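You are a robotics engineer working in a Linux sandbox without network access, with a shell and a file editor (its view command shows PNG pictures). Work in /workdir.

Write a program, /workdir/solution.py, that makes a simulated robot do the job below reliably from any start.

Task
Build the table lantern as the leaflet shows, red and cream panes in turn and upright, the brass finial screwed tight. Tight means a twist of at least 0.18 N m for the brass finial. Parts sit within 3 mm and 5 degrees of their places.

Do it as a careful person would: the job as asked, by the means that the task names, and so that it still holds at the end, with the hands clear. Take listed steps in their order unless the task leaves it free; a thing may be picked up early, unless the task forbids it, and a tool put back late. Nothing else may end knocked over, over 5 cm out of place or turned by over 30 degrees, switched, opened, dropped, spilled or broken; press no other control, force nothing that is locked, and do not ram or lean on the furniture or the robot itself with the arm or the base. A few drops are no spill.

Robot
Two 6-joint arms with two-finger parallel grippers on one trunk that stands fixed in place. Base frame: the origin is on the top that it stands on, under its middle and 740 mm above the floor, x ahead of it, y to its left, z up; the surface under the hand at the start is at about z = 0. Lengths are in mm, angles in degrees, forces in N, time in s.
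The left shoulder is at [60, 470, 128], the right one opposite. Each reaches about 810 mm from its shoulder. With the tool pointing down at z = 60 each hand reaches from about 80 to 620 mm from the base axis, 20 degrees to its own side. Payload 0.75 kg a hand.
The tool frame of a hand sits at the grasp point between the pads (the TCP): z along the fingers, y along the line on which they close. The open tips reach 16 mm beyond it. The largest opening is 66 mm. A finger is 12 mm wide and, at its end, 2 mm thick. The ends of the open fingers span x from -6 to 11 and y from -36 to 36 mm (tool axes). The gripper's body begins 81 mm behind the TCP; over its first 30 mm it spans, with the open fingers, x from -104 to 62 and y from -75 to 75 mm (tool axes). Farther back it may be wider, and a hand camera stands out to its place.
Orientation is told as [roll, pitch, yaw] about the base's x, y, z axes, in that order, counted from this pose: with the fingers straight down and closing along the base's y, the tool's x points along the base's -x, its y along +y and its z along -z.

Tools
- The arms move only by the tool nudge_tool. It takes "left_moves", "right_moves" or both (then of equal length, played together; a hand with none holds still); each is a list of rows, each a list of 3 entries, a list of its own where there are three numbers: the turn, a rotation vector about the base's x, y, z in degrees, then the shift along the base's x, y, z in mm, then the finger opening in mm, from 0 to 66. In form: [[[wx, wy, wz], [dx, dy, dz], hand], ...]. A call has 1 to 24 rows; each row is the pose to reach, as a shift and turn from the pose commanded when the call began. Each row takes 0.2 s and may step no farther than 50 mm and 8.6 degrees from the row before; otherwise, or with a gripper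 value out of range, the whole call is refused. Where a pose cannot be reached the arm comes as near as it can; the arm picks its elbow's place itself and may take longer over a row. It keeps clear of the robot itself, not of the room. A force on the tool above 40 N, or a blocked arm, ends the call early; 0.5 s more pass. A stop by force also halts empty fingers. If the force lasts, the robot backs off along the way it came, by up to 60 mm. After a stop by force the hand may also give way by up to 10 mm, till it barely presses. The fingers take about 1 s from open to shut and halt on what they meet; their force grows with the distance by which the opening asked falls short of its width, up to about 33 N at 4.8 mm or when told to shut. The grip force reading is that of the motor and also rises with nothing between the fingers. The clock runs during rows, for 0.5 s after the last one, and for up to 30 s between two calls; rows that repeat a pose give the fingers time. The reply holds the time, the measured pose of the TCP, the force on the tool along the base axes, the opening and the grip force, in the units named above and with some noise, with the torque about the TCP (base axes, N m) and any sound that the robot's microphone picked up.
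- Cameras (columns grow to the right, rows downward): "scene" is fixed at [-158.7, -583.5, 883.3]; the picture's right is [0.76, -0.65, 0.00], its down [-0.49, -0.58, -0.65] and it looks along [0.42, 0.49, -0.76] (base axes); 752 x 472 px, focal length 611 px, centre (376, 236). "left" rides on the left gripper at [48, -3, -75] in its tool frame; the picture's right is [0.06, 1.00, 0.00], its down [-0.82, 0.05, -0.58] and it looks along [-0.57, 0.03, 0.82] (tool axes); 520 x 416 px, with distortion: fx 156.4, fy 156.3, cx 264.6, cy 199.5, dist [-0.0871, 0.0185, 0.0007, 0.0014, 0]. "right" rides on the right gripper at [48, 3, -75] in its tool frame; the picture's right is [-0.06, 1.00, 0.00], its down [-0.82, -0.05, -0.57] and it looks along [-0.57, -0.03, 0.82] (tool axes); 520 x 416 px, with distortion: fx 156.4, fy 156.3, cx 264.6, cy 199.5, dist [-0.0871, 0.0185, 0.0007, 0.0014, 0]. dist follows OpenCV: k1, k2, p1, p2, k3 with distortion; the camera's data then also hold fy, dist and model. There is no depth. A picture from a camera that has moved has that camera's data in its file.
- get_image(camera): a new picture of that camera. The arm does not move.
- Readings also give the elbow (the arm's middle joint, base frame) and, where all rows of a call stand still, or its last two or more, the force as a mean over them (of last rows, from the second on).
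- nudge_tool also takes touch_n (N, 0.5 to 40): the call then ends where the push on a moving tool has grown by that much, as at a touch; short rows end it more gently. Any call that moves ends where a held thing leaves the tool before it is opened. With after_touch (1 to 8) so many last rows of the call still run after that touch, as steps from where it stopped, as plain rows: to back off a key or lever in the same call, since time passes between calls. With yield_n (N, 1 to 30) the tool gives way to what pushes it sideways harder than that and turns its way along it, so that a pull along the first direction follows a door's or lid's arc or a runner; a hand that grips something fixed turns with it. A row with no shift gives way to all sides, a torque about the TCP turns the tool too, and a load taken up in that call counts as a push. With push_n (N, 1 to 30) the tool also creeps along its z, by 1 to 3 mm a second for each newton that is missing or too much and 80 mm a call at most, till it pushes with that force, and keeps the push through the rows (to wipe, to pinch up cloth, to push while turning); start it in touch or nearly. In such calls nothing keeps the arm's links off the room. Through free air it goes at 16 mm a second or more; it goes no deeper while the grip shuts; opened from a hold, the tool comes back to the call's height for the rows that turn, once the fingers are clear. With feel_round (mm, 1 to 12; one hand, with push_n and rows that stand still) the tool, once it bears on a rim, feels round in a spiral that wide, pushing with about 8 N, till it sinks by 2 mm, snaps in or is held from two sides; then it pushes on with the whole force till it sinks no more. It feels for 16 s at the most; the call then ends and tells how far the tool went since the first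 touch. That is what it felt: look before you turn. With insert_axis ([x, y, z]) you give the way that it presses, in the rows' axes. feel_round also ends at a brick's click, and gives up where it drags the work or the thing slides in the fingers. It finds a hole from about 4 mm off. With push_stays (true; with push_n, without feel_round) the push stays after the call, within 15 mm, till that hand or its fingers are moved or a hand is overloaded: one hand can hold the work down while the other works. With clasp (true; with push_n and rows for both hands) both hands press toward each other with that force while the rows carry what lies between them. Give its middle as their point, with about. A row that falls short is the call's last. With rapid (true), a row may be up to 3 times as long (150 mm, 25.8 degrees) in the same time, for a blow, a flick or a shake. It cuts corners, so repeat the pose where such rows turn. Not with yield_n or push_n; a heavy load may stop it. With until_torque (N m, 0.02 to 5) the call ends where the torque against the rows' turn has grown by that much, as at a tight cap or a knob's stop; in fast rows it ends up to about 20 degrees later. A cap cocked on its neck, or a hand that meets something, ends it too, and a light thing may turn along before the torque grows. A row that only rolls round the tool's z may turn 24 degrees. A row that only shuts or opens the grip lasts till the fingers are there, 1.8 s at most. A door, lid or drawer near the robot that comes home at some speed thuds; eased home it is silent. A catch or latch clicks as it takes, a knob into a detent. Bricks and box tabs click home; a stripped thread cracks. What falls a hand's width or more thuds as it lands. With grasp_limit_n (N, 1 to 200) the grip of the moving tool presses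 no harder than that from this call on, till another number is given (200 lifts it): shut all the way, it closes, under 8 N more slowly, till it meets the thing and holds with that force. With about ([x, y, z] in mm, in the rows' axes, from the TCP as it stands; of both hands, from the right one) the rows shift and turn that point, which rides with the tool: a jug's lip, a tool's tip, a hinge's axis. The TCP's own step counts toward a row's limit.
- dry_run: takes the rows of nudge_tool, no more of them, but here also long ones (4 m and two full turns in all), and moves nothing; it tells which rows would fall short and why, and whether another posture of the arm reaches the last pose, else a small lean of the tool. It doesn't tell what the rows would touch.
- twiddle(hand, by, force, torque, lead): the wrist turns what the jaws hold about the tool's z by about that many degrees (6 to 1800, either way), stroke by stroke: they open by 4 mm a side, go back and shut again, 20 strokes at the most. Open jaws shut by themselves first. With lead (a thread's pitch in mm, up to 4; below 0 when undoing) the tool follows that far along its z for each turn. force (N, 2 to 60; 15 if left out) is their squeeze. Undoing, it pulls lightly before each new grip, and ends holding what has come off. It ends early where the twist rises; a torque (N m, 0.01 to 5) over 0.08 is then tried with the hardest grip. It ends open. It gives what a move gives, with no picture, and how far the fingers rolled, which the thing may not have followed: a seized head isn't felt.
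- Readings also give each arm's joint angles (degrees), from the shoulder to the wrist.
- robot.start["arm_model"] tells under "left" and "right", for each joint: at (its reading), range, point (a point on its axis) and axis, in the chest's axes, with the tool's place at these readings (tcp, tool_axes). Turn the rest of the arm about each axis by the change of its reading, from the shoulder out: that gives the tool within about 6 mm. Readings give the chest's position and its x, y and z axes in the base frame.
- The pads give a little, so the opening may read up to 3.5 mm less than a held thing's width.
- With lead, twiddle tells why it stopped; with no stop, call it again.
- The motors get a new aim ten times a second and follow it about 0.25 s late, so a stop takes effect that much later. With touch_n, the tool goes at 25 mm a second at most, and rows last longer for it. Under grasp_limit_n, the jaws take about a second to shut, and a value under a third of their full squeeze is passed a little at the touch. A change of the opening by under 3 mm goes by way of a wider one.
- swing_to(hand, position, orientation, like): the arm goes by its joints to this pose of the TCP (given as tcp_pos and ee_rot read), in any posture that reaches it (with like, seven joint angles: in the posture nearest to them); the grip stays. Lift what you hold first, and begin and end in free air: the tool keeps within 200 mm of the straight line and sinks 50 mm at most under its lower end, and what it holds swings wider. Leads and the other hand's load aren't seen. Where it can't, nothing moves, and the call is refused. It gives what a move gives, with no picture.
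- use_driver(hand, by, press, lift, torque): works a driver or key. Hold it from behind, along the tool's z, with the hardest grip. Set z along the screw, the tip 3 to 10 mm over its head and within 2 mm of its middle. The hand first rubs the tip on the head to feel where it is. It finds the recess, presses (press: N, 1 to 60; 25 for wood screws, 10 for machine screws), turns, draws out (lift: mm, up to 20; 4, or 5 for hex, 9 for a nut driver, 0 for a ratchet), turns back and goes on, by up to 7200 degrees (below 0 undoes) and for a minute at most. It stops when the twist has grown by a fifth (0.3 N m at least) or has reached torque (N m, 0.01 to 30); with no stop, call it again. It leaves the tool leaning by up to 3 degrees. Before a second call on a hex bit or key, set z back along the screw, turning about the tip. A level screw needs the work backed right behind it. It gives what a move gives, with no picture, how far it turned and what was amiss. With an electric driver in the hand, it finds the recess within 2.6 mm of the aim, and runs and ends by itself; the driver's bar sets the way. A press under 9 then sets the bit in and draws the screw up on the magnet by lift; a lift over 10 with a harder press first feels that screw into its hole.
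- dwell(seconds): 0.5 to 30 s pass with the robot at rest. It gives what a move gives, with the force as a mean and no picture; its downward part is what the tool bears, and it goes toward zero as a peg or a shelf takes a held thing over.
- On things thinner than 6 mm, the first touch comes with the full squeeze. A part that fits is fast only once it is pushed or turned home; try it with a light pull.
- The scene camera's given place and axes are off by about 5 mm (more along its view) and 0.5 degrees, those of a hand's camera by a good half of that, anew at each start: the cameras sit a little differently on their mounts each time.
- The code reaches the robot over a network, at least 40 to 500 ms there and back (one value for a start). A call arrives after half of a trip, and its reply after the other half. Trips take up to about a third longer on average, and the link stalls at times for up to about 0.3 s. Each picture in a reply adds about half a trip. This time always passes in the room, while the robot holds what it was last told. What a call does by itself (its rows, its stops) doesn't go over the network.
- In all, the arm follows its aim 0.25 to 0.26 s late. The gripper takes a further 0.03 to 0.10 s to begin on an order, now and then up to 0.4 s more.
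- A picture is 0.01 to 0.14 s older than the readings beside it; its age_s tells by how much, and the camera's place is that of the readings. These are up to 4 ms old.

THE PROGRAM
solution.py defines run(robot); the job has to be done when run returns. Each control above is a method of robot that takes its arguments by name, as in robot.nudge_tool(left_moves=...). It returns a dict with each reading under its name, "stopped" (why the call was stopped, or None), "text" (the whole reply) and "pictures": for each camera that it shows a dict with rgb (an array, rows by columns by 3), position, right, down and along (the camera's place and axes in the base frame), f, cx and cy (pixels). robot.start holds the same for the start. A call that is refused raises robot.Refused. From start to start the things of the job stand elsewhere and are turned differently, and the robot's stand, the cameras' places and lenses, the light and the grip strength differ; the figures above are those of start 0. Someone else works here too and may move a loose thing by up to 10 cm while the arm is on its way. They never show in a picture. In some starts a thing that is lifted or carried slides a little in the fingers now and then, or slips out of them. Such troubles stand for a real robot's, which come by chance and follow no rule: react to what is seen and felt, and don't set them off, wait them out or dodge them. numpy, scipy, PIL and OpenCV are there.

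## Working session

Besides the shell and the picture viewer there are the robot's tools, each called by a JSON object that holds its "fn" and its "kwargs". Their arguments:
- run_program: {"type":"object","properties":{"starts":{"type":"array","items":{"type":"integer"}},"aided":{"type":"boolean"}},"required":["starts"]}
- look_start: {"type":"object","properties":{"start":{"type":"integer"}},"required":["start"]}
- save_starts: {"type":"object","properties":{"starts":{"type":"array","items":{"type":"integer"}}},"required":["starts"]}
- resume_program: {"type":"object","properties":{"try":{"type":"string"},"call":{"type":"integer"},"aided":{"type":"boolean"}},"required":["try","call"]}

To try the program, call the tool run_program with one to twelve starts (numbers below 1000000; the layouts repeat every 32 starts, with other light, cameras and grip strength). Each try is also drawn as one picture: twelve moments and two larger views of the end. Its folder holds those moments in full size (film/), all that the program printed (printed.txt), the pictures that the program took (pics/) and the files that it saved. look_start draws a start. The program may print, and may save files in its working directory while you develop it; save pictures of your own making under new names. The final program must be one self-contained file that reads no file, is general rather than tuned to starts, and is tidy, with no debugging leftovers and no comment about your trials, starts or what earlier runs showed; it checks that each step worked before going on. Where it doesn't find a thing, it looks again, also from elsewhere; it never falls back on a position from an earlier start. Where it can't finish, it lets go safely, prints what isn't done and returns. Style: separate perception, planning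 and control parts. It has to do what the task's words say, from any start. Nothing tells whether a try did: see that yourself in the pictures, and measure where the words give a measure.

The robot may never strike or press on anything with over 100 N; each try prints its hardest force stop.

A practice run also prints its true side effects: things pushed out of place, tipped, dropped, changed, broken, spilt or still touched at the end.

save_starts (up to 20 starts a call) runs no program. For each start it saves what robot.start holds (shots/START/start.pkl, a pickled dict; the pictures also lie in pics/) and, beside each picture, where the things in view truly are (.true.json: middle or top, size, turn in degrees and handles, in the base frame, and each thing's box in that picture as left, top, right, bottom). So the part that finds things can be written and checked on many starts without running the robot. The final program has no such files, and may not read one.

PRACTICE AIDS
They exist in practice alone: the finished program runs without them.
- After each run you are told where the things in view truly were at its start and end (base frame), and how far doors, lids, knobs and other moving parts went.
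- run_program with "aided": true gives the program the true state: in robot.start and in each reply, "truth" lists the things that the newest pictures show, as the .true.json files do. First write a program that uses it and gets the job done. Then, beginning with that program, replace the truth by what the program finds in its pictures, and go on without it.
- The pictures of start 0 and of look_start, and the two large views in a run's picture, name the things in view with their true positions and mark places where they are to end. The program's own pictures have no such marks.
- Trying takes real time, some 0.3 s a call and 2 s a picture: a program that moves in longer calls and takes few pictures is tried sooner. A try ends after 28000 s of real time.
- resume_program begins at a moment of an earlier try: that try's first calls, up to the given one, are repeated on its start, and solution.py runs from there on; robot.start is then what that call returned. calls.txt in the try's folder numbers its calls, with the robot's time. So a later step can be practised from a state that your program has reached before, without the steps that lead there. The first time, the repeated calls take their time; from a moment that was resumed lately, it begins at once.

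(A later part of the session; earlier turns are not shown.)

{"fn": "run_program", "kwargs": {"starts": [167,168,169,170,171,173,175,176,177,256], "aided": false}}

```text
start 167: the program ran to its end; ended at 1388 s after 688 calls; force stops 0; side effects: none; picture: runs/029_start167/film.png
truly, at the start (base frame, mm): battery candle middle [90.0, 50.0, 28.0], turned 1.0 degrees; amber shade middle [423.0, 5.0, 33.0], turned 14.0 degrees; lantern post middle [159.0, 334.0, 63.0], turned 109.0 degrees; red pane middle [142.0, -204.0, 58.0], turned -63.0 degrees; lantern post middle [174.0, 291.0, 63.0], turned 109.0 degrees; cream pane middle [175.0, -267.0, 58.0], turned -63.0 degrees; lantern post middle [189.0, 249.0, 63.0], turned 109.0 degrees; red pane middle [188.0, -180.0, 58.0], turned -63.0 degrees; lantern post middle [206.0, 350.0, 63.0], turned 109.0 degrees; cream pane middle [221.0, -243.0, 58.0], turned -63.0 degrees; lantern post middle [221.0, 308.0, 63.0], turned 109.0 degrees; red pane middle [235.0, -156.0, 58.0], turned -63.0 degrees; lantern post middle [236.0, 265.0, 63.0], turned 109.0 degrees; cream pane middle [267.0, -219.0, 58.0], turned -63.0 degrees; crown frame middle [405.0, 289.0, 29.0], turned -125.0 degrees; green roof middle [430.0, -156.0, 21.0], turned -87.0 degrees
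truly, at the end (base frame, mm): lantern post middle [256.0, -63.0, 67.0], turned 89.0 degrees; red pane middle [201.0, 49.0, 62.0], turned -170.0 degrees; lantern post middle [187.0, -75.0, 67.0], turned 97.0 degrees; lantern post middle [235.0, 57.0, 67.0], turned 99.0 degrees; red pane middle [265.0, -29.0, 62.0], turned -110.0 degrees; lantern post middle [280.0, 3.0, 67.0], turned 51.0 degrees; cream pane middle [154.0, 12.0, 62.0], turned -110.0 degrees; lantern post middle [142.0, -21.0, 67.0], turned 43.0 degrees; lantern post middle [166.0, 45.0, 67.0], turned 73.0 degrees; cream pane middle [221.0, -69.0, 62.0], turned -170.0 degrees; green roof middle [211.0, -9.0, 141.0], turned -111.0 degrees; brass finial middle [210.0, -9.0, 181.0], turned -14.0 degrees; post rack middle [195.0, 303.0, 10.0], turned -71.0 degrees; pane rack middle [206.0, -212.0, 10.0], turned -62.0 degrees
The lantern is built.

start 168: the program ran to its end; ended at 1093 s after 637 calls; force stops 0; side effects: none; picture: runs/029_start168/film.png
truly, at the start (base frame, mm): battery candle middle [263.0, 486.0, 28.0], turned -63.0 degrees; amber shade middle [405.0, 124.0, 33.0], turned -89.0 degrees; lantern post middle [230.0, 392.0, 63.0], turned 95.0 degrees; red pane middle [74.0, -92.0, 58.0], turned -81.0 degrees; lantern post middle [234.0, 347.0, 63.0], turned 95.0 degrees; cream pane middle [85.0, -161.0, 58.0], turned -81.0 degrees; lantern post middle [238.0, 302.0, 63.0], turned 95.0 degrees; red pane middle [126.0, -84.0, 58.0], turned -81.0 degrees; lantern post middle [280.0, 396.0, 63.0], turned 95.0 degrees; cream pane middle [136.0, -153.0, 58.0], turned -81.0 degrees; lantern post middle [284.0, 351.0, 63.0], turned 95.0 degrees; red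 pane middle [177.0, -76.0, 58.0], turned -81.0 degrees; lantern post middle [288.0, 306.0, 63.0], turned 95.0 degrees; cream pane middle [188.0, -145.0, 58.0], turned -81.0 degrees; crown frame middle [444.0, 301.0, 29.0], turned 177.0 degrees; green roof middle [442.0, -57.0, 21.0], turned -90.0 degrees
truly, at the end (base frame, mm): lantern post middle [258.0, 65.0, 67.0], turned 81.0 degrees; lantern post middle [143.0, 25.0, 67.0], turned 75.0 degrees; cream pane middle [235.0, 38.0, 62.0], turned -131.0 degrees; lantern post middle [121.0, 92.0, 67.0], turned 99.0 degrees; lantern post middle [212.0, 12.0, 67.0], turned 5.0 degrees; red pane middle [178.0, 18.0, 62.0], turned 169.0 degrees; cream pane middle [132.0, 58.0, 62.0], turned -71.0 degrees; green roof middle [190.0, 79.0, 141.0], turned -71.0 degrees; brass finial middle [189.0, 78.0, 181.0], turned -169.0 degrees; post rack middle [256.0, 351.0, 10.0], turned -85.0 degrees; pane rack middle [131.0, -119.0, 10.0], turned -81.0 degrees; lantern base middle [189.0, 78.0, 16.0], turned -71.0 degrees
The lantern is built.

start 169: the program ran to its end; ended at 1392 s after 660 calls; force stops 0; side effects: none; picture: runs/029_start169/film.png
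truly, at the start (base frame, mm): battery candle middle [231.0, 219.0, 28.0], turned 128.0 degrees; amber shade middle [83.0, -259.0, 33.0], turned -112.0 degrees; lantern post middle [113.0, 315.0, 63.0], turned 63.0 degrees; red pane middle [199.0, -136.0, 58.0], turned -89.0 degrees; lantern post middle [93.0, 275.0, 63.0], turned 63.0 degrees; cream pane middle [201.0, -206.0, 58.0], turned -89.0 degrees; lantern post middle [73.0, 235.0, 63.0], turned 63.0 degrees; red pane middle [251.0, -134.0, 58.0], turned -89.0 degrees; lantern post middle [158.0, 293.0, 63.0], turned 63.0 degrees; cream pane middle [253.0, -204.0, 58.0], turned -89.0 degrees; lantern post middle [137.0, 253.0, 63.0], turned 63.0 degrees; red pane middle [303.0, -133.0, 58.0], turned -89.0 degrees; lantern post middle [117.0, 212.0, 63.0], turned 63.0 degrees; cream pane middle [305.0, -203.0, 58.0], turned -89.0 degrees; crown frame middle [393.0, 346.0, 29.0], turned 65.0 degrees; green roof middle [474.0, -282.0, 21.0], turned 26.0 degrees
truly, at the end (base frame, mm): lantern post middle [246.0, -52.0, 67.0], turned 30.0 degrees; red pane middle [262.0, -21.0, 62.0], turned -120.0 degrees; cream pane middle [211.0, -50.0, 62.0], turned -180.0 degrees; lantern post middle [281.0, 9.0, 67.0], turned 104.0 degrees; green roof middle [211.0, 9.0, 141.0], turned 60.0 degrees; brass finial middle [211.0, 9.0, 181.0], turned -45.0 degrees; post rack middle [114.0, 266.0, 10.0], turned -117.0 degrees; pane rack middle [253.0, -170.0, 10.0], turned -89.0 degrees
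The lantern is built.

start 170: the program ran to its end; ended at 1330 s after 607 calls; force stops 0; side effects: none; picture: runs/029_start170/film.png
truly, at the start (base frame, mm): battery candle middle [421.0, 121.0, 28.0], turned 174.0 degrees; amber shade middle [-8.0, -118.0, 33.0], turned -64.0 degrees; lantern post middle [231.0, 336.0, 63.0], turned 74.0 degrees; red pane middle [190.0, -132.0, 58.0], turned -84.0 degrees; lantern post middle [219.0, 293.0, 63.0], turned 74.0 degrees; cream pane middle [197.0, -202.0, 58.0], turned -84.0 degrees; lantern post middle [207.0, 249.0, 63.0], turned 74.0 degrees; red pane middle [242.0, -127.0, 58.0], turned -84.0 degrees; lantern post middle [279.0, 322.0, 63.0], turned 74.0 degrees; cream pane middle [249.0, -197.0, 58.0], turned -84.0 degrees; lantern post middle [267.0, 279.0, 63.0], turned 74.0 degrees; red pane middle [294.0, -122.0, 58.0], turned -84.0 degrees; lantern post middle [255.0, 236.0, 63.0], turned 74.0 degrees; cream pane middle [301.0, -191.0, 58.0], turned -84.0 degrees; crown frame middle [497.0, 368.0, 29.0], turned 71.0 degrees; green roof middle [439.0, -151.0, 21.0], turned -83.0 degrees
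truly, at the end (base frame, mm): lantern post middle [169.0, -50.0, 67.0], turned -1.0 degrees; lantern post middle [134.0, 10.0, 67.0], turned 91.0 degrees; red pane middle [255.0, -18.0, 62.0], turned -120.0 degrees; lantern post middle [239.0, -50.0, 67.0], turned 5.0 degrees; cream pane middle [204.0, -48.0, 62.0], turned -180.0 degrees; red pane middle [153.0, -19.0, 62.0], turned -60.0 degrees; lantern post middle [274.0, 11.0, 67.0], turned 103.0 degrees; green roof middle [203.0, 11.0, 141.0], turned -60.0 degrees; brass finial middle [203.0, 11.0, 181.0], turned -51.0 degrees; post rack middle [242.0, 286.0, 10.0], turned -106.0 degrees; pane rack middle [246.0, -162.0, 10.0], turned -84.0 degrees
The lantern is built.

start 171: the program ran to its end; ended at 1210 s after 634 calls; force stops 0; side effects: none; picture: runs/029_start171/film.png
truly, at the start (base frame, mm): battery candle middle [274.0, 208.0, 28.0], turned -154.0 degrees; amber shade middle [404.0, 93.0, 33.0], turned 52.0 degrees; lantern post middle [102.0, 331.0, 63.0], turned 112.0 degrees; red pane middle [79.0, -195.0, 58.0], turned -51.0 degrees; lantern post middle [118.0, 289.0, 63.0], turned 112.0 degrees; cream pane middle [123.0, -250.0, 58.0], turned -51.0 degrees; lantern post middle [135.0, 247.0, 63.0], turned 112.0 degrees; red pane middle [120.0, -163.0, 58.0], turned -51.0 degrees; lantern post middle [148.0, 349.0, 63.0], turned 112.0 degrees; cream pane middle [163.0, -217.0, 58.0], turned -51.0 degrees; lantern post middle [165.0, 307.0, 63.0], turned 112.0 degrees; red pane middle [160.0, -130.0, 58.0], turned -51.0 degrees; lantern post middle [182.0, 266.0, 63.0], turned 112.0 degrees; cream pane middle [204.0, -185.0, 58.0], turned -51.0 degrees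; crown frame middle [394.0, 328.0, 29.0], turned -87.0 degrees; green roof middle [408.0, -188.0, 21.0], turned -82.0 degrees
truly, at the end (base frame, mm): lantern post middle [280.0, -76.0, 67.0], turned 111.0 degrees; red pane middle [189.0, -60.0, 62.0], turned -51.0 degrees; lantern post middle [211.0, -87.0, 67.0], turned 98.0 degrees; lantern post middle [167.0, -32.0, 67.0], turned 95.0 degrees; red pane middle [291.0, -43.0, 62.0], turned -111.0 degrees; lantern post middle [305.0, -10.0, 67.0], turned 160.0 degrees; cream pane middle [245.0, -79.0, 62.0], turned -171.0 degrees; cream pane middle [180.0, 1.0, 62.0], turned -111.0 degrees; green roof middle [236.0, -22.0, 141.0], turned -52.0 degrees; brass finial middle [236.0, -22.0, 181.0], turned 8.0 degrees; post rack middle [142.0, 298.0, 10.0], turned -68.0 degrees; pane rack middle [142.0, -190.0, 10.0], turned -51.0 degrees
The lantern is built.

start 173: the program ran to its end; ended at 1271 s after 682 calls; force stops 0; side effects: none; picture: runs/029_start173/film.png
truly, at the start (base frame, mm): battery candle middle [374.0, 88.0, 28.0], turned 93.0 degrees; amber shade middle [108.0, -305.0, 33.0], turned -40.0 degrees; lantern post middle [189.0, 371.0, 63.0], turned 87.0 degrees; red pane middle [113.0, -100.0, 58.0], turned -94.0 degrees; lantern post middle [187.0, 326.0, 63.0], turned 87.0 degrees; cream pane middle [108.0, -170.0, 58.0], turned -94.0 degrees; lantern post middle [184.0, 281.0, 63.0], turned 87.0 degrees; red pane middle [165.0, -104.0, 58.0], turned -94.0 degrees; lantern post middle [239.0, 369.0, 63.0], turned 87.0 degrees; cream pane middle [160.0, -174.0, 58.0], turned -94.0 degrees; lantern post middle [236.0, 324.0, 63.0], turned 87.0 degrees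; red pane middle [217.0, -108.0, 58.0], turned -94.0 degrees; lantern post middle [234.0, 279.0, 63.0], turned 87.0 degrees; cream pane middle [211.0, -178.0, 58.0], turned -94.0 degrees; crown frame middle [435.0, 358.0, 29.0], turned -106.0 degrees; green roof middle [424.0, -179.0, 21.0], turned -91.0 degrees
truly, at the end (base frame, mm): lantern post middle [238.0, -26.0, 67.0], turned 52.0 degrees; lantern post middle [292.0, 18.0, 67.0], turned 83.0 degrees; red pane middle [265.0, -4.0, 62.0], turned -141.0 degrees; lantern post middle [172.0, -2.0, 67.0], turned -19.0 degrees; lantern post middle [160.0, 67.0, 67.0], turned 132.0 degrees; red pane middle [166.0, 33.0, 62.0], turned -81.0 degrees; cream pane middle [205.0, -14.0, 62.0], turned -21.0 degrees; green roof middle [225.0, 43.0, 141.0], turned -20.0 degrees; brass finial middle [226.0, 43.0, 181.0], turned 154.0 degrees; post rack middle [209.0, 327.0, 10.0], turned -93.0 degrees; pane rack middle [162.0, -141.0, 10.0], turned -94.0 degrees
The lantern is built.

start 175: the program ran to its end; ended at 1706 s after 820 calls; force stops 0; side effects: none; picture: runs/029_start175/film.png
truly, at the start (base frame, mm): battery candle middle [337.0, 218.0, 28.0], turned 153.0 degrees; amber shade middle [42.0, -223.0, 33.0], turned -41.0 degrees; lantern post middle [77.0, 292.0, 63.0], turned 122.0 degrees; red pane middle [151.0, -176.0, 58.0], turned -91.0 degrees; lantern post middle [101.0, 253.0, 63.0], turned 122.0 degrees; cream pane middle [150.0, -246.0, 58.0], turned -91.0 degrees; lantern post middle [125.0, 215.0, 63.0], turned 122.0 degrees; red pane middle [203.0, -178.0, 58.0], turned -91.0 degrees; lantern post middle [119.0, 318.0, 63.0], turned 122.0 degrees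; cream pane middle [202.0, -248.0, 58.0], turned -91.0 degrees; lantern post middle [143.0, 280.0, 63.0], turned 122.0 degrees; red pane middle [255.0, -179.0, 58.0], turned -91.0 degrees; lantern post middle [167.0, 242.0, 63.0], turned 122.0 degrees; cream pane middle [254.0, -249.0, 58.0], turned -91.0 degrees; crown frame middle [297.0, 340.0, 29.0], turned -179.0 degrees; green roof middle [375.0, -140.0, 21.0], turned -90.0 degrees
truly, at the end (base frame, mm): lantern post middle [161.0, -81.0, 67.0], turned 95.0 degrees; lantern post middle [230.0, -70.0, 67.0], turned 130.0 degrees; lantern post middle [256.0, -5.0, 67.0], turned 118.0 degrees; red pane middle [195.0, -76.0, 62.0], turned -171.0 degrees; lantern post middle [143.0, 39.0, 67.0], turned 119.0 degrees; cream pane middle [240.0, -37.0, 62.0], turned -111.0 degrees; red pane middle [130.0, 7.0, 62.0], turned -112.0 degrees; lantern post middle [117.0, -26.0, 67.0], turned 35.0 degrees; cream pane middle [139.0, -54.0, 62.0], turned -51.0 degrees; green roof middle [187.0, -15.0, 141.0], turned -52.0 degrees; brass finial middle [186.0, -15.0, 181.0], turned 148.0 degrees; post rack middle [121.0, 268.0, 10.0], turned -58.0 degrees; pane rack middle [203.0, -213.0, 10.0], turned -91.0 degrees
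The lantern is built.

start 176: the program ran to its end; ended at 1089 s after 611 calls; force stops 0; side effects: none; picture: runs/029_start176/film.png
truly, at the start (base frame, mm): battery candle middle [108.0, 142.0, 28.0], turned -16.0 degrees; amber shade middle [396.0, 109.0, 33.0], turned -98.0 degrees; lantern post middle [233.0, 371.0, 63.0], turned 88.0 degrees; red pane middle [112.0, -183.0, 58.0], turned -91.0 degrees; lantern post middle [231.0, 326.0, 63.0], turned 88.0 degrees; cream pane middle [111.0, -253.0, 58.0], turned -91.0 degrees; lantern post middle [229.0, 281.0, 63.0], turned 88.0 degrees; red pane middle [164.0, -184.0, 58.0], turned -91.0 degrees; lantern post middle [283.0, 368.0, 63.0], turned 88.0 degrees; cream pane middle [163.0, -254.0, 58.0], turned -91.0 degrees; lantern post middle [281.0, 323.0, 63.0], turned 88.0 degrees; red pane middle [216.0, -185.0, 58.0], turned -91.0 degrees; lantern post middle [279.0, 278.0, 63.0], turned 88.0 degrees; cream pane middle [215.0, -255.0, 58.0], turned -91.0 degrees; crown frame middle [421.0, 336.0, 29.0], turned 75.0 degrees; green roof middle [389.0, -176.0, 21.0], turned -125.0 degrees
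truly, at the end (base frame, mm): lantern post middle [251.0, -77.0, 67.0], turned 24.0 degrees; lantern post middle [275.0, -12.0, 67.0], turned 160.0 degrees; cream pane middle [261.0, -44.0, 62.0], turned -110.0 degrees; red pane middle [216.0, -81.0, 62.0], turned -170.0 degrees; lantern post middle [182.0, -89.0, 67.0], turned 6.0 degrees; cream pane middle [160.0, -62.0, 62.0], turned -50.0 degrees; lantern post middle [137.0, -36.0, 67.0], turned 51.0 degrees; green roof middle [206.0, -24.0, 141.0], turned -110.0 degrees; brass finial middle [206.0, -23.0, 181.0], turned -20.0 degrees; post rack middle [255.0, 325.0, 10.0], turned -92.0 degrees; pane rack middle [163.0, -219.0, 10.0], turned -91.0 degrees
The lantern is built.

start 177: the program ran to its end; ended at 1145 s after 647 calls; force stops 0; side effects: none; picture: runs/029_start177/film.png
truly, at the start (base frame, mm): battery candle middle [3.0, 288.0, 28.0], turned 94.0 degrees; amber shade middle [-66.0, -135.0, 33.0], turned 91.0 degrees; lantern post middle [117.0, 325.0, 63.0], turned 84.0 degrees; red pane middle [139.0, -192.0, 58.0], turned -86.0 degrees; lantern post middle [112.0, 280.0, 63.0], turned 84.0 degrees; cream pane middle [143.0, -262.0, 58.0], turned -86.0 degrees; lantern post middle [107.0, 235.0, 63.0], turned 84.0 degrees; red pane middle [191.0, -189.0, 58.0], turned -86.0 degrees; lantern post middle [167.0, 319.0, 63.0], turned 84.0 degrees; cream pane middle [195.0, -259.0, 58.0], turned -86.0 degrees; lantern post middle [162.0, 274.0, 63.0], turned 84.0 degrees; red pane middle [243.0, -186.0, 58.0], turned -86.0 degrees; lantern post middle [157.0, 230.0, 63.0], turned 84.0 degrees; cream pane middle [247.0, -255.0, 58.0], turned -86.0 degrees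; crown frame middle [362.0, 227.0, 29.0], turned 15.0 degrees; green roof middle [380.0, -203.0, 21.0], turned -88.0 degrees
truly, at the end (base frame, mm): lantern post middle [258.0, -76.0, 67.0], turned 59.0 degrees; red pane middle [268.0, -42.0, 62.0], turned -110.0 degrees; cream pane middle [223.0, -82.0, 62.0], turned -170.0 degrees; red pane middle [168.0, -59.0, 62.0], turned -50.0 degrees; lantern post middle [189.0, -88.0, 67.0], turned 19.0 degrees; lantern post middle [144.0, -34.0, 67.0], turned 101.0 degrees; lantern post middle [282.0, -10.0, 67.0], turned 159.0 degrees; green roof middle [213.0, -22.0, 141.0], turned -111.0 degrees; brass finial middle [213.0, -22.0, 181.0], turned -6.0 degrees; post rack middle [137.0, 277.0, 10.0], turned -96.0 degrees; pane rack middle [193.0, -224.0, 10.0], turned -87.0 degrees
The lantern is built.

start 256: the program ran to its end; ended at 1124 s after 626 calls; force stops 0; side effects: none; picture: runs/029_start256/film.png
truly, at the start (base frame, mm): battery candle middle [169.0, 194.0, 28.0], turned 91.0 degrees; amber shade middle [385.0, -36.0, 33.0], turned 94.0 degrees; lantern post middle [78.0, 360.0, 63.0], turned 94.0 degrees; red pane middle [49.0, -209.0, 58.0], turned -62.0 degrees; lantern post middle [81.0, 315.0, 63.0], turned 94.0 degrees; cream pane middle [81.0, -270.0, 58.0], turned -62.0 degrees; lantern post middle [84.0, 270.0, 63.0], turned 94.0 degrees; red pane middle [95.0, -184.0, 58.0], turned -62.0 degrees; lantern post middle [128.0, 363.0, 63.0], turned 94.0 degrees; cream pane middle [127.0, -246.0, 58.0], turned -62.0 degrees; lantern post middle [131.0, 318.0, 63.0], turned 94.0 degrees; red pane middle [141.0, -160.0, 58.0], turned -62.0 degrees; lantern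 post middle [134.0, 274.0, 63.0], turned 94.0 degrees; cream pane middle [173.0, -222.0, 58.0], turned -62.0 degrees; crown frame middle [342.0, 363.0, 29.0], turned -133.0 degrees; green roof middle [432.0, -192.0, 21.0], turned -92.0 degrees
truly, at the end (base frame, mm): battery candle middle [243.0, -30.0, 52.0], turned 174.0 degrees; amber shade middle [243.0, -30.0, 57.0], turned 118.0 degrees; lantern post middle [220.0, -96.0, 67.0], turned 102.0 degrees; red pane middle [289.0, 9.0, 62.0], turned -49.0 degrees; lantern post middle [312.0, -17.0, 67.0], turned 108.0 degrees; cream pane middle [301.0, -50.0, 62.0], turned -109.0 degrees; lantern post middle [289.0, -83.0, 67.0], turned 57.0 degrees; red pane middle [254.0, -88.0, 62.0], turned -169.0 degrees; lantern post middle [174.0, -43.0, 67.0], turned 25.0 degrees; cream pane middle [197.0, -70.0, 62.0], turned -49.0 degrees; lantern post middle [198.0, 23.0, 67.0], turned 127.0 degrees; red pane middle [187.0, -11.0, 62.0], turned -109.0 degrees; lantern post middle [266.0, 36.0, 67.0], turned 39.0 degrees; cream pane middle [232.0, 29.0, 62.0], turned -169.0 degrees; crown frame middle [243.0, -30.0, 144.0], turned -170.0 degrees; green roof middle [242.0, -30.0, 141.0], turned -110.0 degrees
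The lantern is built.
```

```bash
cd /workdir; cmp solution.py dev/clean_029.py && echo same; ls runs | tail -12; ls runs/029_start256
```

```text
same
028_start192
028_start224
029_start167
029_start168
029_start169
029_start170
029_start171
029_start173
029_start175
029_start176
029_start177
029_start256
calls.txt
film
film.png
pics
printed.txt
solution.py
```

View /workdir/runs/029_start256/film.png

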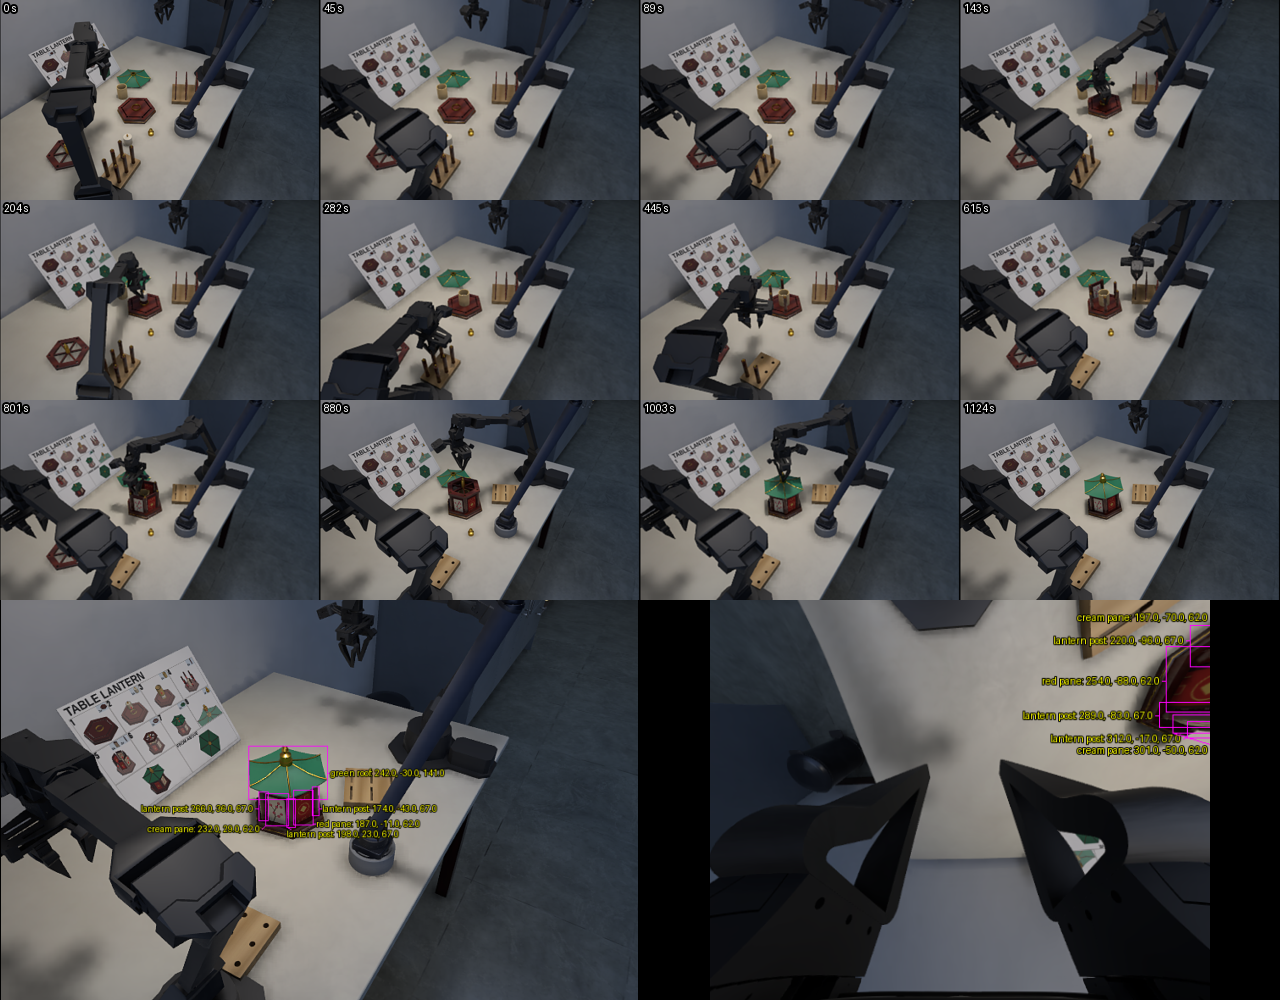

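View /workdir/runs/029_start175/film.png

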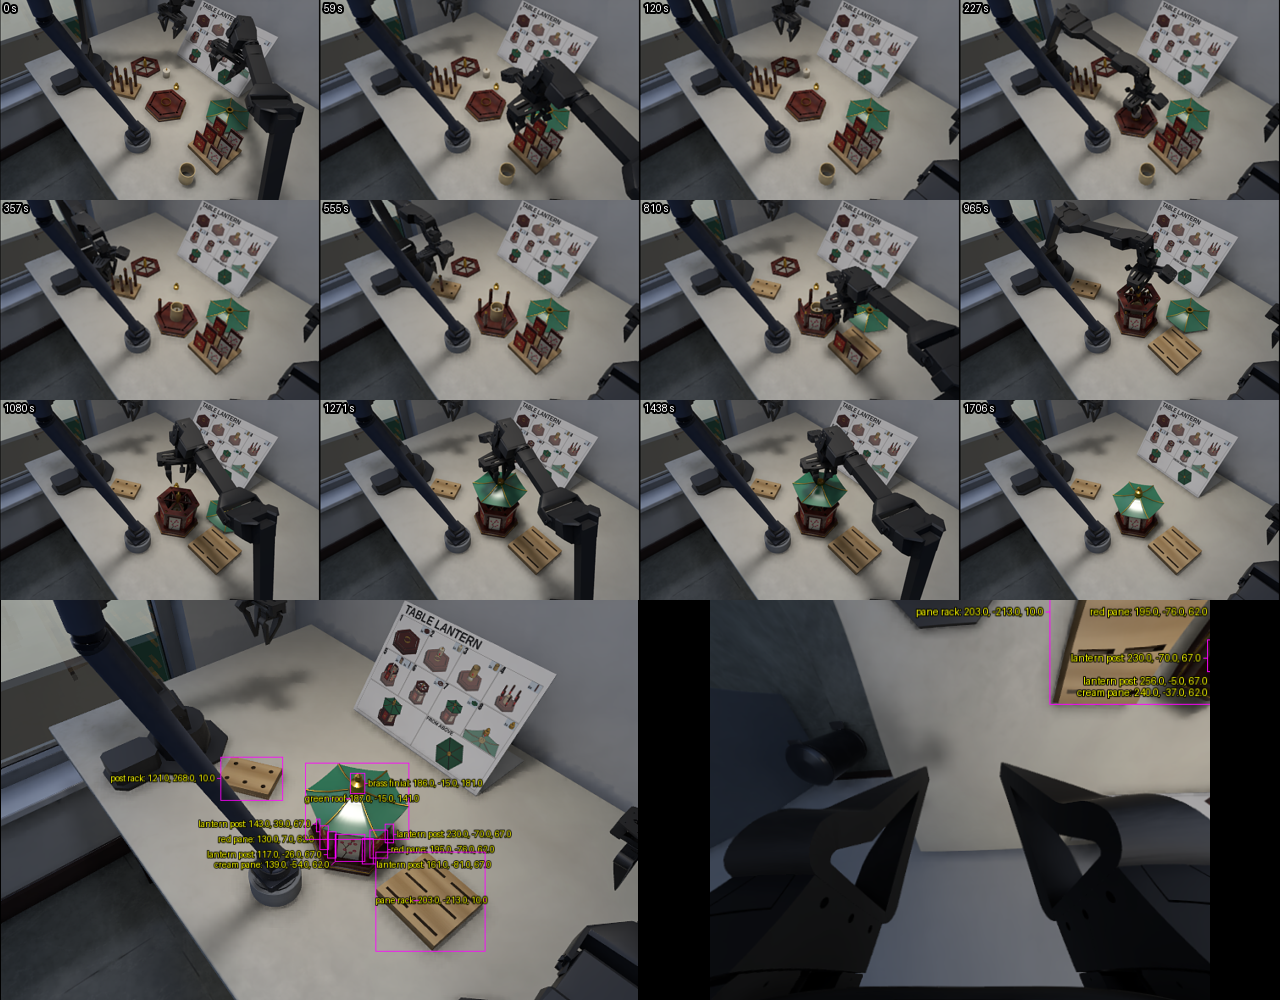

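```bash
cd /workdir; cat runs/029_start175/printed.txt | head -30; head -5 runs/029_start175/calls.txt | cut -c1-200; for d in runs/029_*; do echo $d $(wc -l < $d/calls.txt) $(tail -1 $d/calls.txt | cut -c1-80); done
```

```text
The lantern is built.
1 3.9 s nudge_tool
2 4.9 s swing_to
3 7.7 s nudge_tool
4 9.0 s swing_to
5 14.0 s nudge_tool
runs/029_start167 688 688 1387.7 s nudge_tool
runs/029_start168 637 637 1092.8 s nudge_tool
runs/029_start169 660 660 1392.2 s nudge_tool
runs/029_start170 607 607 1329.6 s nudge_tool
runs/029_start171 634 634 1210.0 s nudge_tool
runs/029_start173 682 682 1270.7 s nudge_tool
runs/029_start175 820 820 1705.7 s nudge_tool
runs/029_start176 611 611 1088.8 s nudge_tool
runs/029_start177 647 647 1144.6 s nudge_tool
runs/029_start256 626 626 1123.8 s nudge_tool
```

```bash
cd /workdir; for d in runs/029_*; do echo $d $(awk '{print $4}' $d/calls.txt | sort | uniq -c | tr '\n' ' '); done; awk '$2>1150' runs/029_start175/calls.txt | awk '{printf "%s:%s:%s ", $1,$2,substr($4,1,3)}' | fold -w 220 | head -30; ls src; wc -l src/*
```

```text
runs/029_start167 194 get_image 490 nudge_tool 4 swing_to
runs/029_start168 201 get_image 432 nudge_tool 4 swing_to
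runs/029_start169 195 get_image 462 nudge_tool 3 swing_to
runs/029_start170 187 get_image 417 nudge_tool 3 swing_to
runs/029_start171 188 get_image 443 nudge_tool 3 swing_to
runs/029_start173 202 get_image 477 nudge_tool 3 swing_to
runs/029_start175 255 get_image 562 nudge_tool 3 swing_to
runs/029_start176 187 get_image 421 nudge_tool 3 swing_to
runs/029_start177 192 get_image 452 nudge_tool 3 swing_to
runs/029_start256 195 get_image 428 nudge_tool 3 swing_to
558:1152.0:nud 559:1157.0:nud 560:1157.3:get 561:1161.0:nud 562:1161.3:get 563:1165.8:nud 564:1166.1:get 565:1166.7:get 566:1171.9:nud 567:1172.2:get 568:1175.0:nud 569:1175.3:get 570:1177.5:nud 571:1179.5:nud 572:1181.1
:nud 573:1183.7:nud 574:1184.0:get 575:1187.7:nud 576:1191.1:nud 577:1191.4:get 578:1192.0:get 579:1197.4:nud 580:1197.7:get 581:1200.4:nud 582:1202.5:nud 583:1204.8:nud 584:1205.8:nud 585:1207.2:nud 586:1209.7:nud 587:1
209.9:get 588:1213.8:nud 589:1217.2:nud 590:1220.4:nud 591:1223.4:nud 592:1223.7:get 593:1227.3:nud 594:1227.6:get 595:1232.7:nud 596:1237.7:nud 597:1238.0:get 598:1241.6:nud 599:1241.9:get 600:1246.6:nud 601:1246.9:get 
602:1247.8:get 603:1253.0:nud 604:1253.3:get 605:1256.1:nud 606:1256.4:get 607:1258.7:nud 608:1260.1:nud 609:1262.7:nud 610:1263.0:get 611:1266.8:nud 612:1270.1:nud 613:1270.4:get 614:1271.1:get 615:1276.3:nud 616:1276.7
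:get 617:1279.5:nud 618:1281.8:nud 619:1283.9:nud 620:1286.2:nud 621:1287.2:nud 622:1288.7:nud 623:1291.2:nud 624:1291.6:get 625:1296.3:nud 626:1300.4:nud 627:1303.7:nud 628:1306.7:nud 629:1307.1:get 630:1310.7:nud 631:1
311.0:get 632:1316.0:nud 633:1321.0:nud 634:1321.4:get 635:1325.0:nud 636:1325.3:get 637:1330.5:nud 638:1330.7:get 639:1331.4:get 640:1336.7:nud 641:1337.0:get 642:1339.7:nud 643:1340.1:get 644:1341.8:nud 645:1344.4:nud 
646:1344.7:get 647:1348.3:nud 648:1351.6:nud 649:1351.9:get 650:1352.5:get 651:1357.8:nud 652:1358.2:get 653:1360.5:nud 654:1362.8:nud 655:1365.0:nud 656:1367.2:nud 657:1368.2:nud 658:1369.7:nud 659:1372.3:nud 660:1372.6
:get 661:1376.3:nud 662:1379.5:nud 663:1382.9:nud 664:1385.8:nud 665:1386.2:get 666:1389.8:nud 667:1390.0:get 668:1395.1:nud 669:1400.0:nud 670:1400.3:get 671:1403.9:nud 672:1404.2:get 673:1409.4:nud 674:1409.7:get 675:1
410.4:get 676:1415.7:nud 677:1416.0:get 678:1418.7:nud 679:1418.9:get 680:1421.3:nud 681:1423.5:nud 682:1425.5:nud 683:1426.9:nud 684:1429.6:nud 685:1429.9:get 686:1433.4:nud 687:1436.6:nud 688:1436.9:get 689:1437.6:get 
690:1441.2:nud 691:1441.5:get 692:1443.9:nud 693:1446.0:nud 694:1448.1:nud 695:1450.1:nud 696:1452.1:nud 697:1454.2:nud 698:1456.2:nud 699:1458.4:nud 700:1458.8:get 701:1461.0:nud 702:1463.3:nud 703:1463.6:get 704:1465.0
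:nud 705:1466.2:nud 706:1468.7:nud 707:1469.0:get 708:1473.2:nud 709:1476.7:nud 710:1480.0:nud 711:1483.2:nud 712:1483.5:get 713:1487.1:nud 714:1487.6:get 715:1489.9:nud 716:1491.9:nud 717:1494.0:nud 718:1495.8:nud 719:1
498.5:nud 720:1498.8:get 721:1504.3:nud 722:1504.6:get 723:1508.1:nud 724:1508.4:get 725:1510.9:nud 726:1512.9:nud 727:1515.1:nud 728:1515.4:get 729:1517.9:nud 730:1518.2:get 731:1520.4:nud 732:1527.7:nud 733:1528.8:nud 
734:1530.2:nud 735:1534.3:nud 736:1534.6:get 737:1537.0:nud 738:1539.1:nud 739:1540.5:nud 740:1542.1:nud 741:1548.9:nud 742:1549.9:nud 743:1551.1:nud 744:1554.9:nud 745:1555.2:get 746:1557.7:nud 747:1559.7:nud 748:1561.2
:nud 749:1562.8:nud 750:1568.4:nud 751:1569.5:nud 752:1570.7:nud 753:1574.5:nud 754:1574.8:get 755:1577.2:nud 756:1579.3:nud 757:1580.8:nud 758:1582.4:nud 759:1588.4:nud 760:1589.5:nud 761:1591.0:nud 762:1594.8:nud 763:1
595.1:get 764:1597.5:nud 765:1598.9:nud 766:1600.6:nud 767:1606.2:nud 768:1607.2:nud 769:1608.5:nud 770:1612.3:nud 771:1612.6:get 772:1615.2:nud 773:1616.7:nud 774:1618.2:nud 775:1623.8:nud 776:1624.8:nud 777:1626.2:nud 
778:1630.1:nud 779:1630.4:get 780:1632.8:nud 781:1634.8:nud 782:1636.9:nud 783:1638.7:nud 784:1640.3:nud 785:1646.7:nud 786:1647.7:nud 787:1649.1:nud 788:1653.0:nud 789:1653.3:get 790:1655.6:nud 791:1657.6:nud 792:1659.1
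:nud 793:1660.7:nud 794:1662.2:nud 795:1663.2:nud 796:1664.6:nud 797:1667.3:nud 798:1668.4:swi 799:1671.4:nud 800:1671.7:get 801:1675.0:nud 802:1675.3:get 803:1677.8:nud 804:1679.3:nud 805:1680.7:nud 806:1682.1:nud 807:1
683.5:nud 808:1684.9:nud 809:1686.4:nud 810:1687.8:nud 811:1689.2:nud 812:1690.4:nud 813:1691.6:nud 814:1692.6:nud 815:1693.9:nud 816:1696.9:nud 817:1697.2:get 818:1697.9:get 819:1702.0:nud 820:1705.7:nud 00_head.py
10_geometry.py
15_chain.py
20_shapes.py
25_parts.py
27_hand.py
30_fit.py
35_calibration.py
45_bench.py
48_find.py
50_plan.py
60_arm.py
70_hands.py
72_fitting.py
73_screwing.py
75_scout.py
80_job.py
   13 src/00_head.py
   88 src/10_geometry.py
   44 src/15_chain.py
   99 src/20_shapes.py
  145 src/25_parts.py
   31 src/27_hand.py
  198 src/30_fit.py
   76 src/35_calibration.py
  138 src/45_bench.py
  134 src/48_find.py
  249 src/50_plan.py
  174 src/60_arm.py
  132 src/70_hands.py
  104 src/72_fitting.py
   99 src/73_screwing.py
   99 src/75_scout.py
  174 src/80_job.py
 1997 total
```

```bash
cd /workdir; grep -n "^def \|^class \|    def " solution.py | sed -n 1,220p | awk -F: '{printf "%s:%s; ", $1,$2}' | sed 's/  */ /g' | fold -w 220
```

```text
25:def unit(v); 30:def wrap(angle, period=360.0); 34:def heading(v); 38:def polar(radius, angle, z=0.0); 42:def rotation(vector); 46:def rotation_vector(matrix); 50:def pose(position=(0, 0, 0), turn=(0, 0, 0)); 57:def le
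vel(position=(0, 0, 0), yaw=0.0); 61:def raised(frame, height); 65:def inverse(frame); 72:def carry(frame, points); 76:def nudged(frame, step); 84:def step_between(start, end); 89:def yaw_of(frame); 93:def tilt_of(frame)
; 97:def upright(frame, z=0.0); 101:def pointing(position, yaw, tilt=0.0); 106:class Chain; 111: def __init__(self, start, hand); 120: def forward(self, joints); 129: def solve(self, tool); 143: def slopes(self, joints, 
point); 157:def hexagon(radius, z); 161:def rectangle(length, width, z); 165:class Shape; 172: def __init__(self); 178: def _add(self, points, tangents, shade); 182: def line(self, a, b, count, shade=0); 187: def outline
(self, corners, counts, shade=0); 192: def circle(self, centre, radius, count, shade=0); 196: def flank(self, low, high, count, shade=0); 205: def prism(self, corners, bottom, inset=0.3); 217: def drum(self, radius, bott
om, top); 220: def samples(self, eye); 234: def gaps(self, frame, points); 239: def hides(self, eye, points); 259:def hole_frame(index); 263:def slot_frame(index); 267:def base_shape(); 276:def candle_shape(); 281:def sh
ade_shape(); 286:def post_shape(); 293:def pane_shape(); 303:def crown_shape(); 311:def roof_shape(); 320:def finial_shape(); 328:class Kind; 346:def rack_kind(name, top, columns, rows, mouth, counts); 385:class Thing; 3
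88: def __init__(self, kind, seat, holder=None); 394: def frame(self); 404:def finger_edges(width, side); 408:def fingers_shape(width); 416:def hand_skin(opening); 435:class View; 438: def __init__(self, picture); 449: d
ef project(self, points); 460: def rays(self, pixels); 466: def shows(self, pixels); 471: def colours(self, pixels, image=None); 477:class Edges; 480: def __init__(self, view, bodies, screens=()); 500: def __len__(self);
 503: def moved(self, bodies); 509: def search(self, reach); 528:class Fit; 534: def __init__(self, view, place, spread, start=None, screens=(), reaches=(5, 3, 2, 1.5)); 554: def _improve(self, edges, place, prior, reach
); 566:def edge_maps(view); 580:def best_shift(maps, edges, span); 594:def placed(group, frame); 598:def fit_group(view, group, frame, spread, screens=(), reaches=(5, 3, 2, 1.5), start=None); 610:def seek(view, group, gu
esses, spread, span, screens=(), keep=3); 633:class Calibration; 640: def __init__(self, chain, view, rigging, width); 648: def tool(self, joints, errors=None); 652: def camera(self, joints); 655: def joints(self, tool);
 658: def mask_fingers(self, view, width); 668: def learn(self, joints, seen, covariance); 685: def _equations(self, group); 718:def spin_free(kind, spread); 723:def slips(view, thing, limit, step, screens=()); 733:class
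 Bench; 736: def __init__(self, shoulders); 743: def all(self, kind); 746: def one(self, kind); 749: def held_by(self, holder); 752: def loose(self); 755: def bodies(self, *without); 758: def obstacles(self, *without); 7
63: def gaps(self, points, thing); 768: def group(self, thing); 772: def track(self, view, thing); 795: def track_held(self, view, thing); 808: def track_side(self, view, thing); 819: def _refit_held(self, view, thing, t
rials, screens); 828: def has_stayed(self, thing, before, after); 852:class TopView; 857: def __init__(self, views); 862: def tints(self, height); 879: def _ring_mean(self, image, inner, outer); 885: def spots(self, kind
, foot, free, count); 899: def leaflet(self); 908:def best_views(views, group, frame, screens, count=3); 910: def worth(view); 918:def examine(views, kind, group, point, screens, rough); 930:def find(top, bench, thing, r
ough=False); 945:def pane_redness(views, bench, pane); 962:def tell_colours(views, bench, panes); 976:class Trouble(Exception); 980:class Lost(Exception); 989:class Room; 992: def __init__(self, bodies); 995: def clearan
ce(self, tool, skin, table=True); 1004:def strain(arm, tool); 1013:def crowding(arm, tool); 1023:def within_reach(arm, tool); 1034:def way(arm, start, end, shares); 1043:def way_length(arm, start, end); 1048:def plan_rou
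te(arm, goal, skin, room, margin); 1074:def grasps(kind); 1085:class Access; 1088: def __init__(self, arms, bench, thing, frame); 1105:class Transfer; 1115:def plan_transfer(arms, thing, source, target, upright_only=Fals
e); 1127:def plan_next(arms, bench, kind); 1139: def in_turn(pairs); 1149:def reach_cost(chain, points, height, along=None, most_tilt=40); 1163:def table_grid(step); 1167:def plan_site(arms, bench); 1175: def carrying(th
ing, seat, along=False); 1201:def plan_spots(arms, bench, thing, site, count=6); 1207: def carrying(frame, most_tilt); 1227:class Halted(Trouble); 1231:class Arm; 1240: def __init__(self, robot, hand); 1251: def tool(sel
f); 1257: def pivot(self); 1262: def twist(self); 1266: def _read(self, reply); 1273: def _command(self, control, aim, **arguments); 1285: def reset_aim(self); 1292: def look(self); 1300: def _nudge(self, steps, **option
s); 1304: def _send(self, commands); 1314: def _balance(self, joints); 1321: def _route(self, targets, pace); 1336: def move(self, *targets, pace=30.0); 1346: def _inch(self, step); 1352: def settle(self, target, toleran
ce, hover=0.0); 1369: def dip(self, depth, keep_pressing=False); 1376: def relax(self); 1380: def roll(self, angle, rows, point=(0, 0, 0), **options); 1385: def room_to_roll(self); 1389: def grip(self, opening); 1393: de
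f holds(self, kind); 1401:class Missing(Trouble); 1404: def __init__(self, thing); 1409:class Hands; 1412: def __init__(self, robot); 1416: def _other(self, arm); 1419: def _go(self, arm, goal); 1426: def park(self, arm)
; 1431: def travel(self, arm, goal); 1436: def rise(self, arm, height); 1441: def overview(self); 1444: def see(self, arm, thing); 1450: def watch(self, arm, anchor=None); 1459: def confirm(self, arm, thing); 1470: def p
resent(self, arm); 1481: def take(self, thing, transfer); 1484: def above(height); 1506: def let_go(self, arm, holder, seat); 1513: def stand(self, arm, spot); 1537:class Fitting; 1540: def __init__(self, hands, arm, anc
hor, seat); 1545: def _above(self, height, aside=(0, 0, 0)); 1548: def _offset(self); 1551: def _watch(self); 1554: def _lane(self); 1562: def _sound(self, lane); 1578: def _approach(self, overview, again); 1592: def _en
ter(self, taps); 1604: def _push_home(self); 1615: def carry_out(self, overview=None); 1638:class Screwing; 1641: def __init__(self, hands, arm, finial); 1644: def _release(self); 1649: def _grasp(self, pad); 1651: def a
bove(height); 1671: def _stroke(self); 1686: def _tighten(self); 1705: def begin(self); 1711: def finish(self); 1735:class Scout; 1738: def __init__(self, hands); 1741: def _tour(self, height, turn, near=None); 1753: def
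 _calibrate(self, arm, frame); 1768: def _find_base(self, top); 1785: def _enter(self, top, kind); 1794: def take_stock(self); 1813: def find_again(self, thing); 1831:class Job; 1834: def __init__(self, robot); 1839: def
 _shift(self, thing, spots); 1850: def _set_out(self); 1861: def _add(self, kind); 1886: def _add_all(self, kind); 1890: def _trace(self, arm); 1904: def _free(self, arm); 1911: def _put_back(self, arm); 1920: def _put_a
side(self, arm); 1926: def _recover(self); 1935: def _persist(self, step, *arguments); 1946: def _inspect(self); 1951: def carry_out(self); 1960: def stand_clear(self); 1967: def shortcomings(self); 1980:def run(robot); 
```

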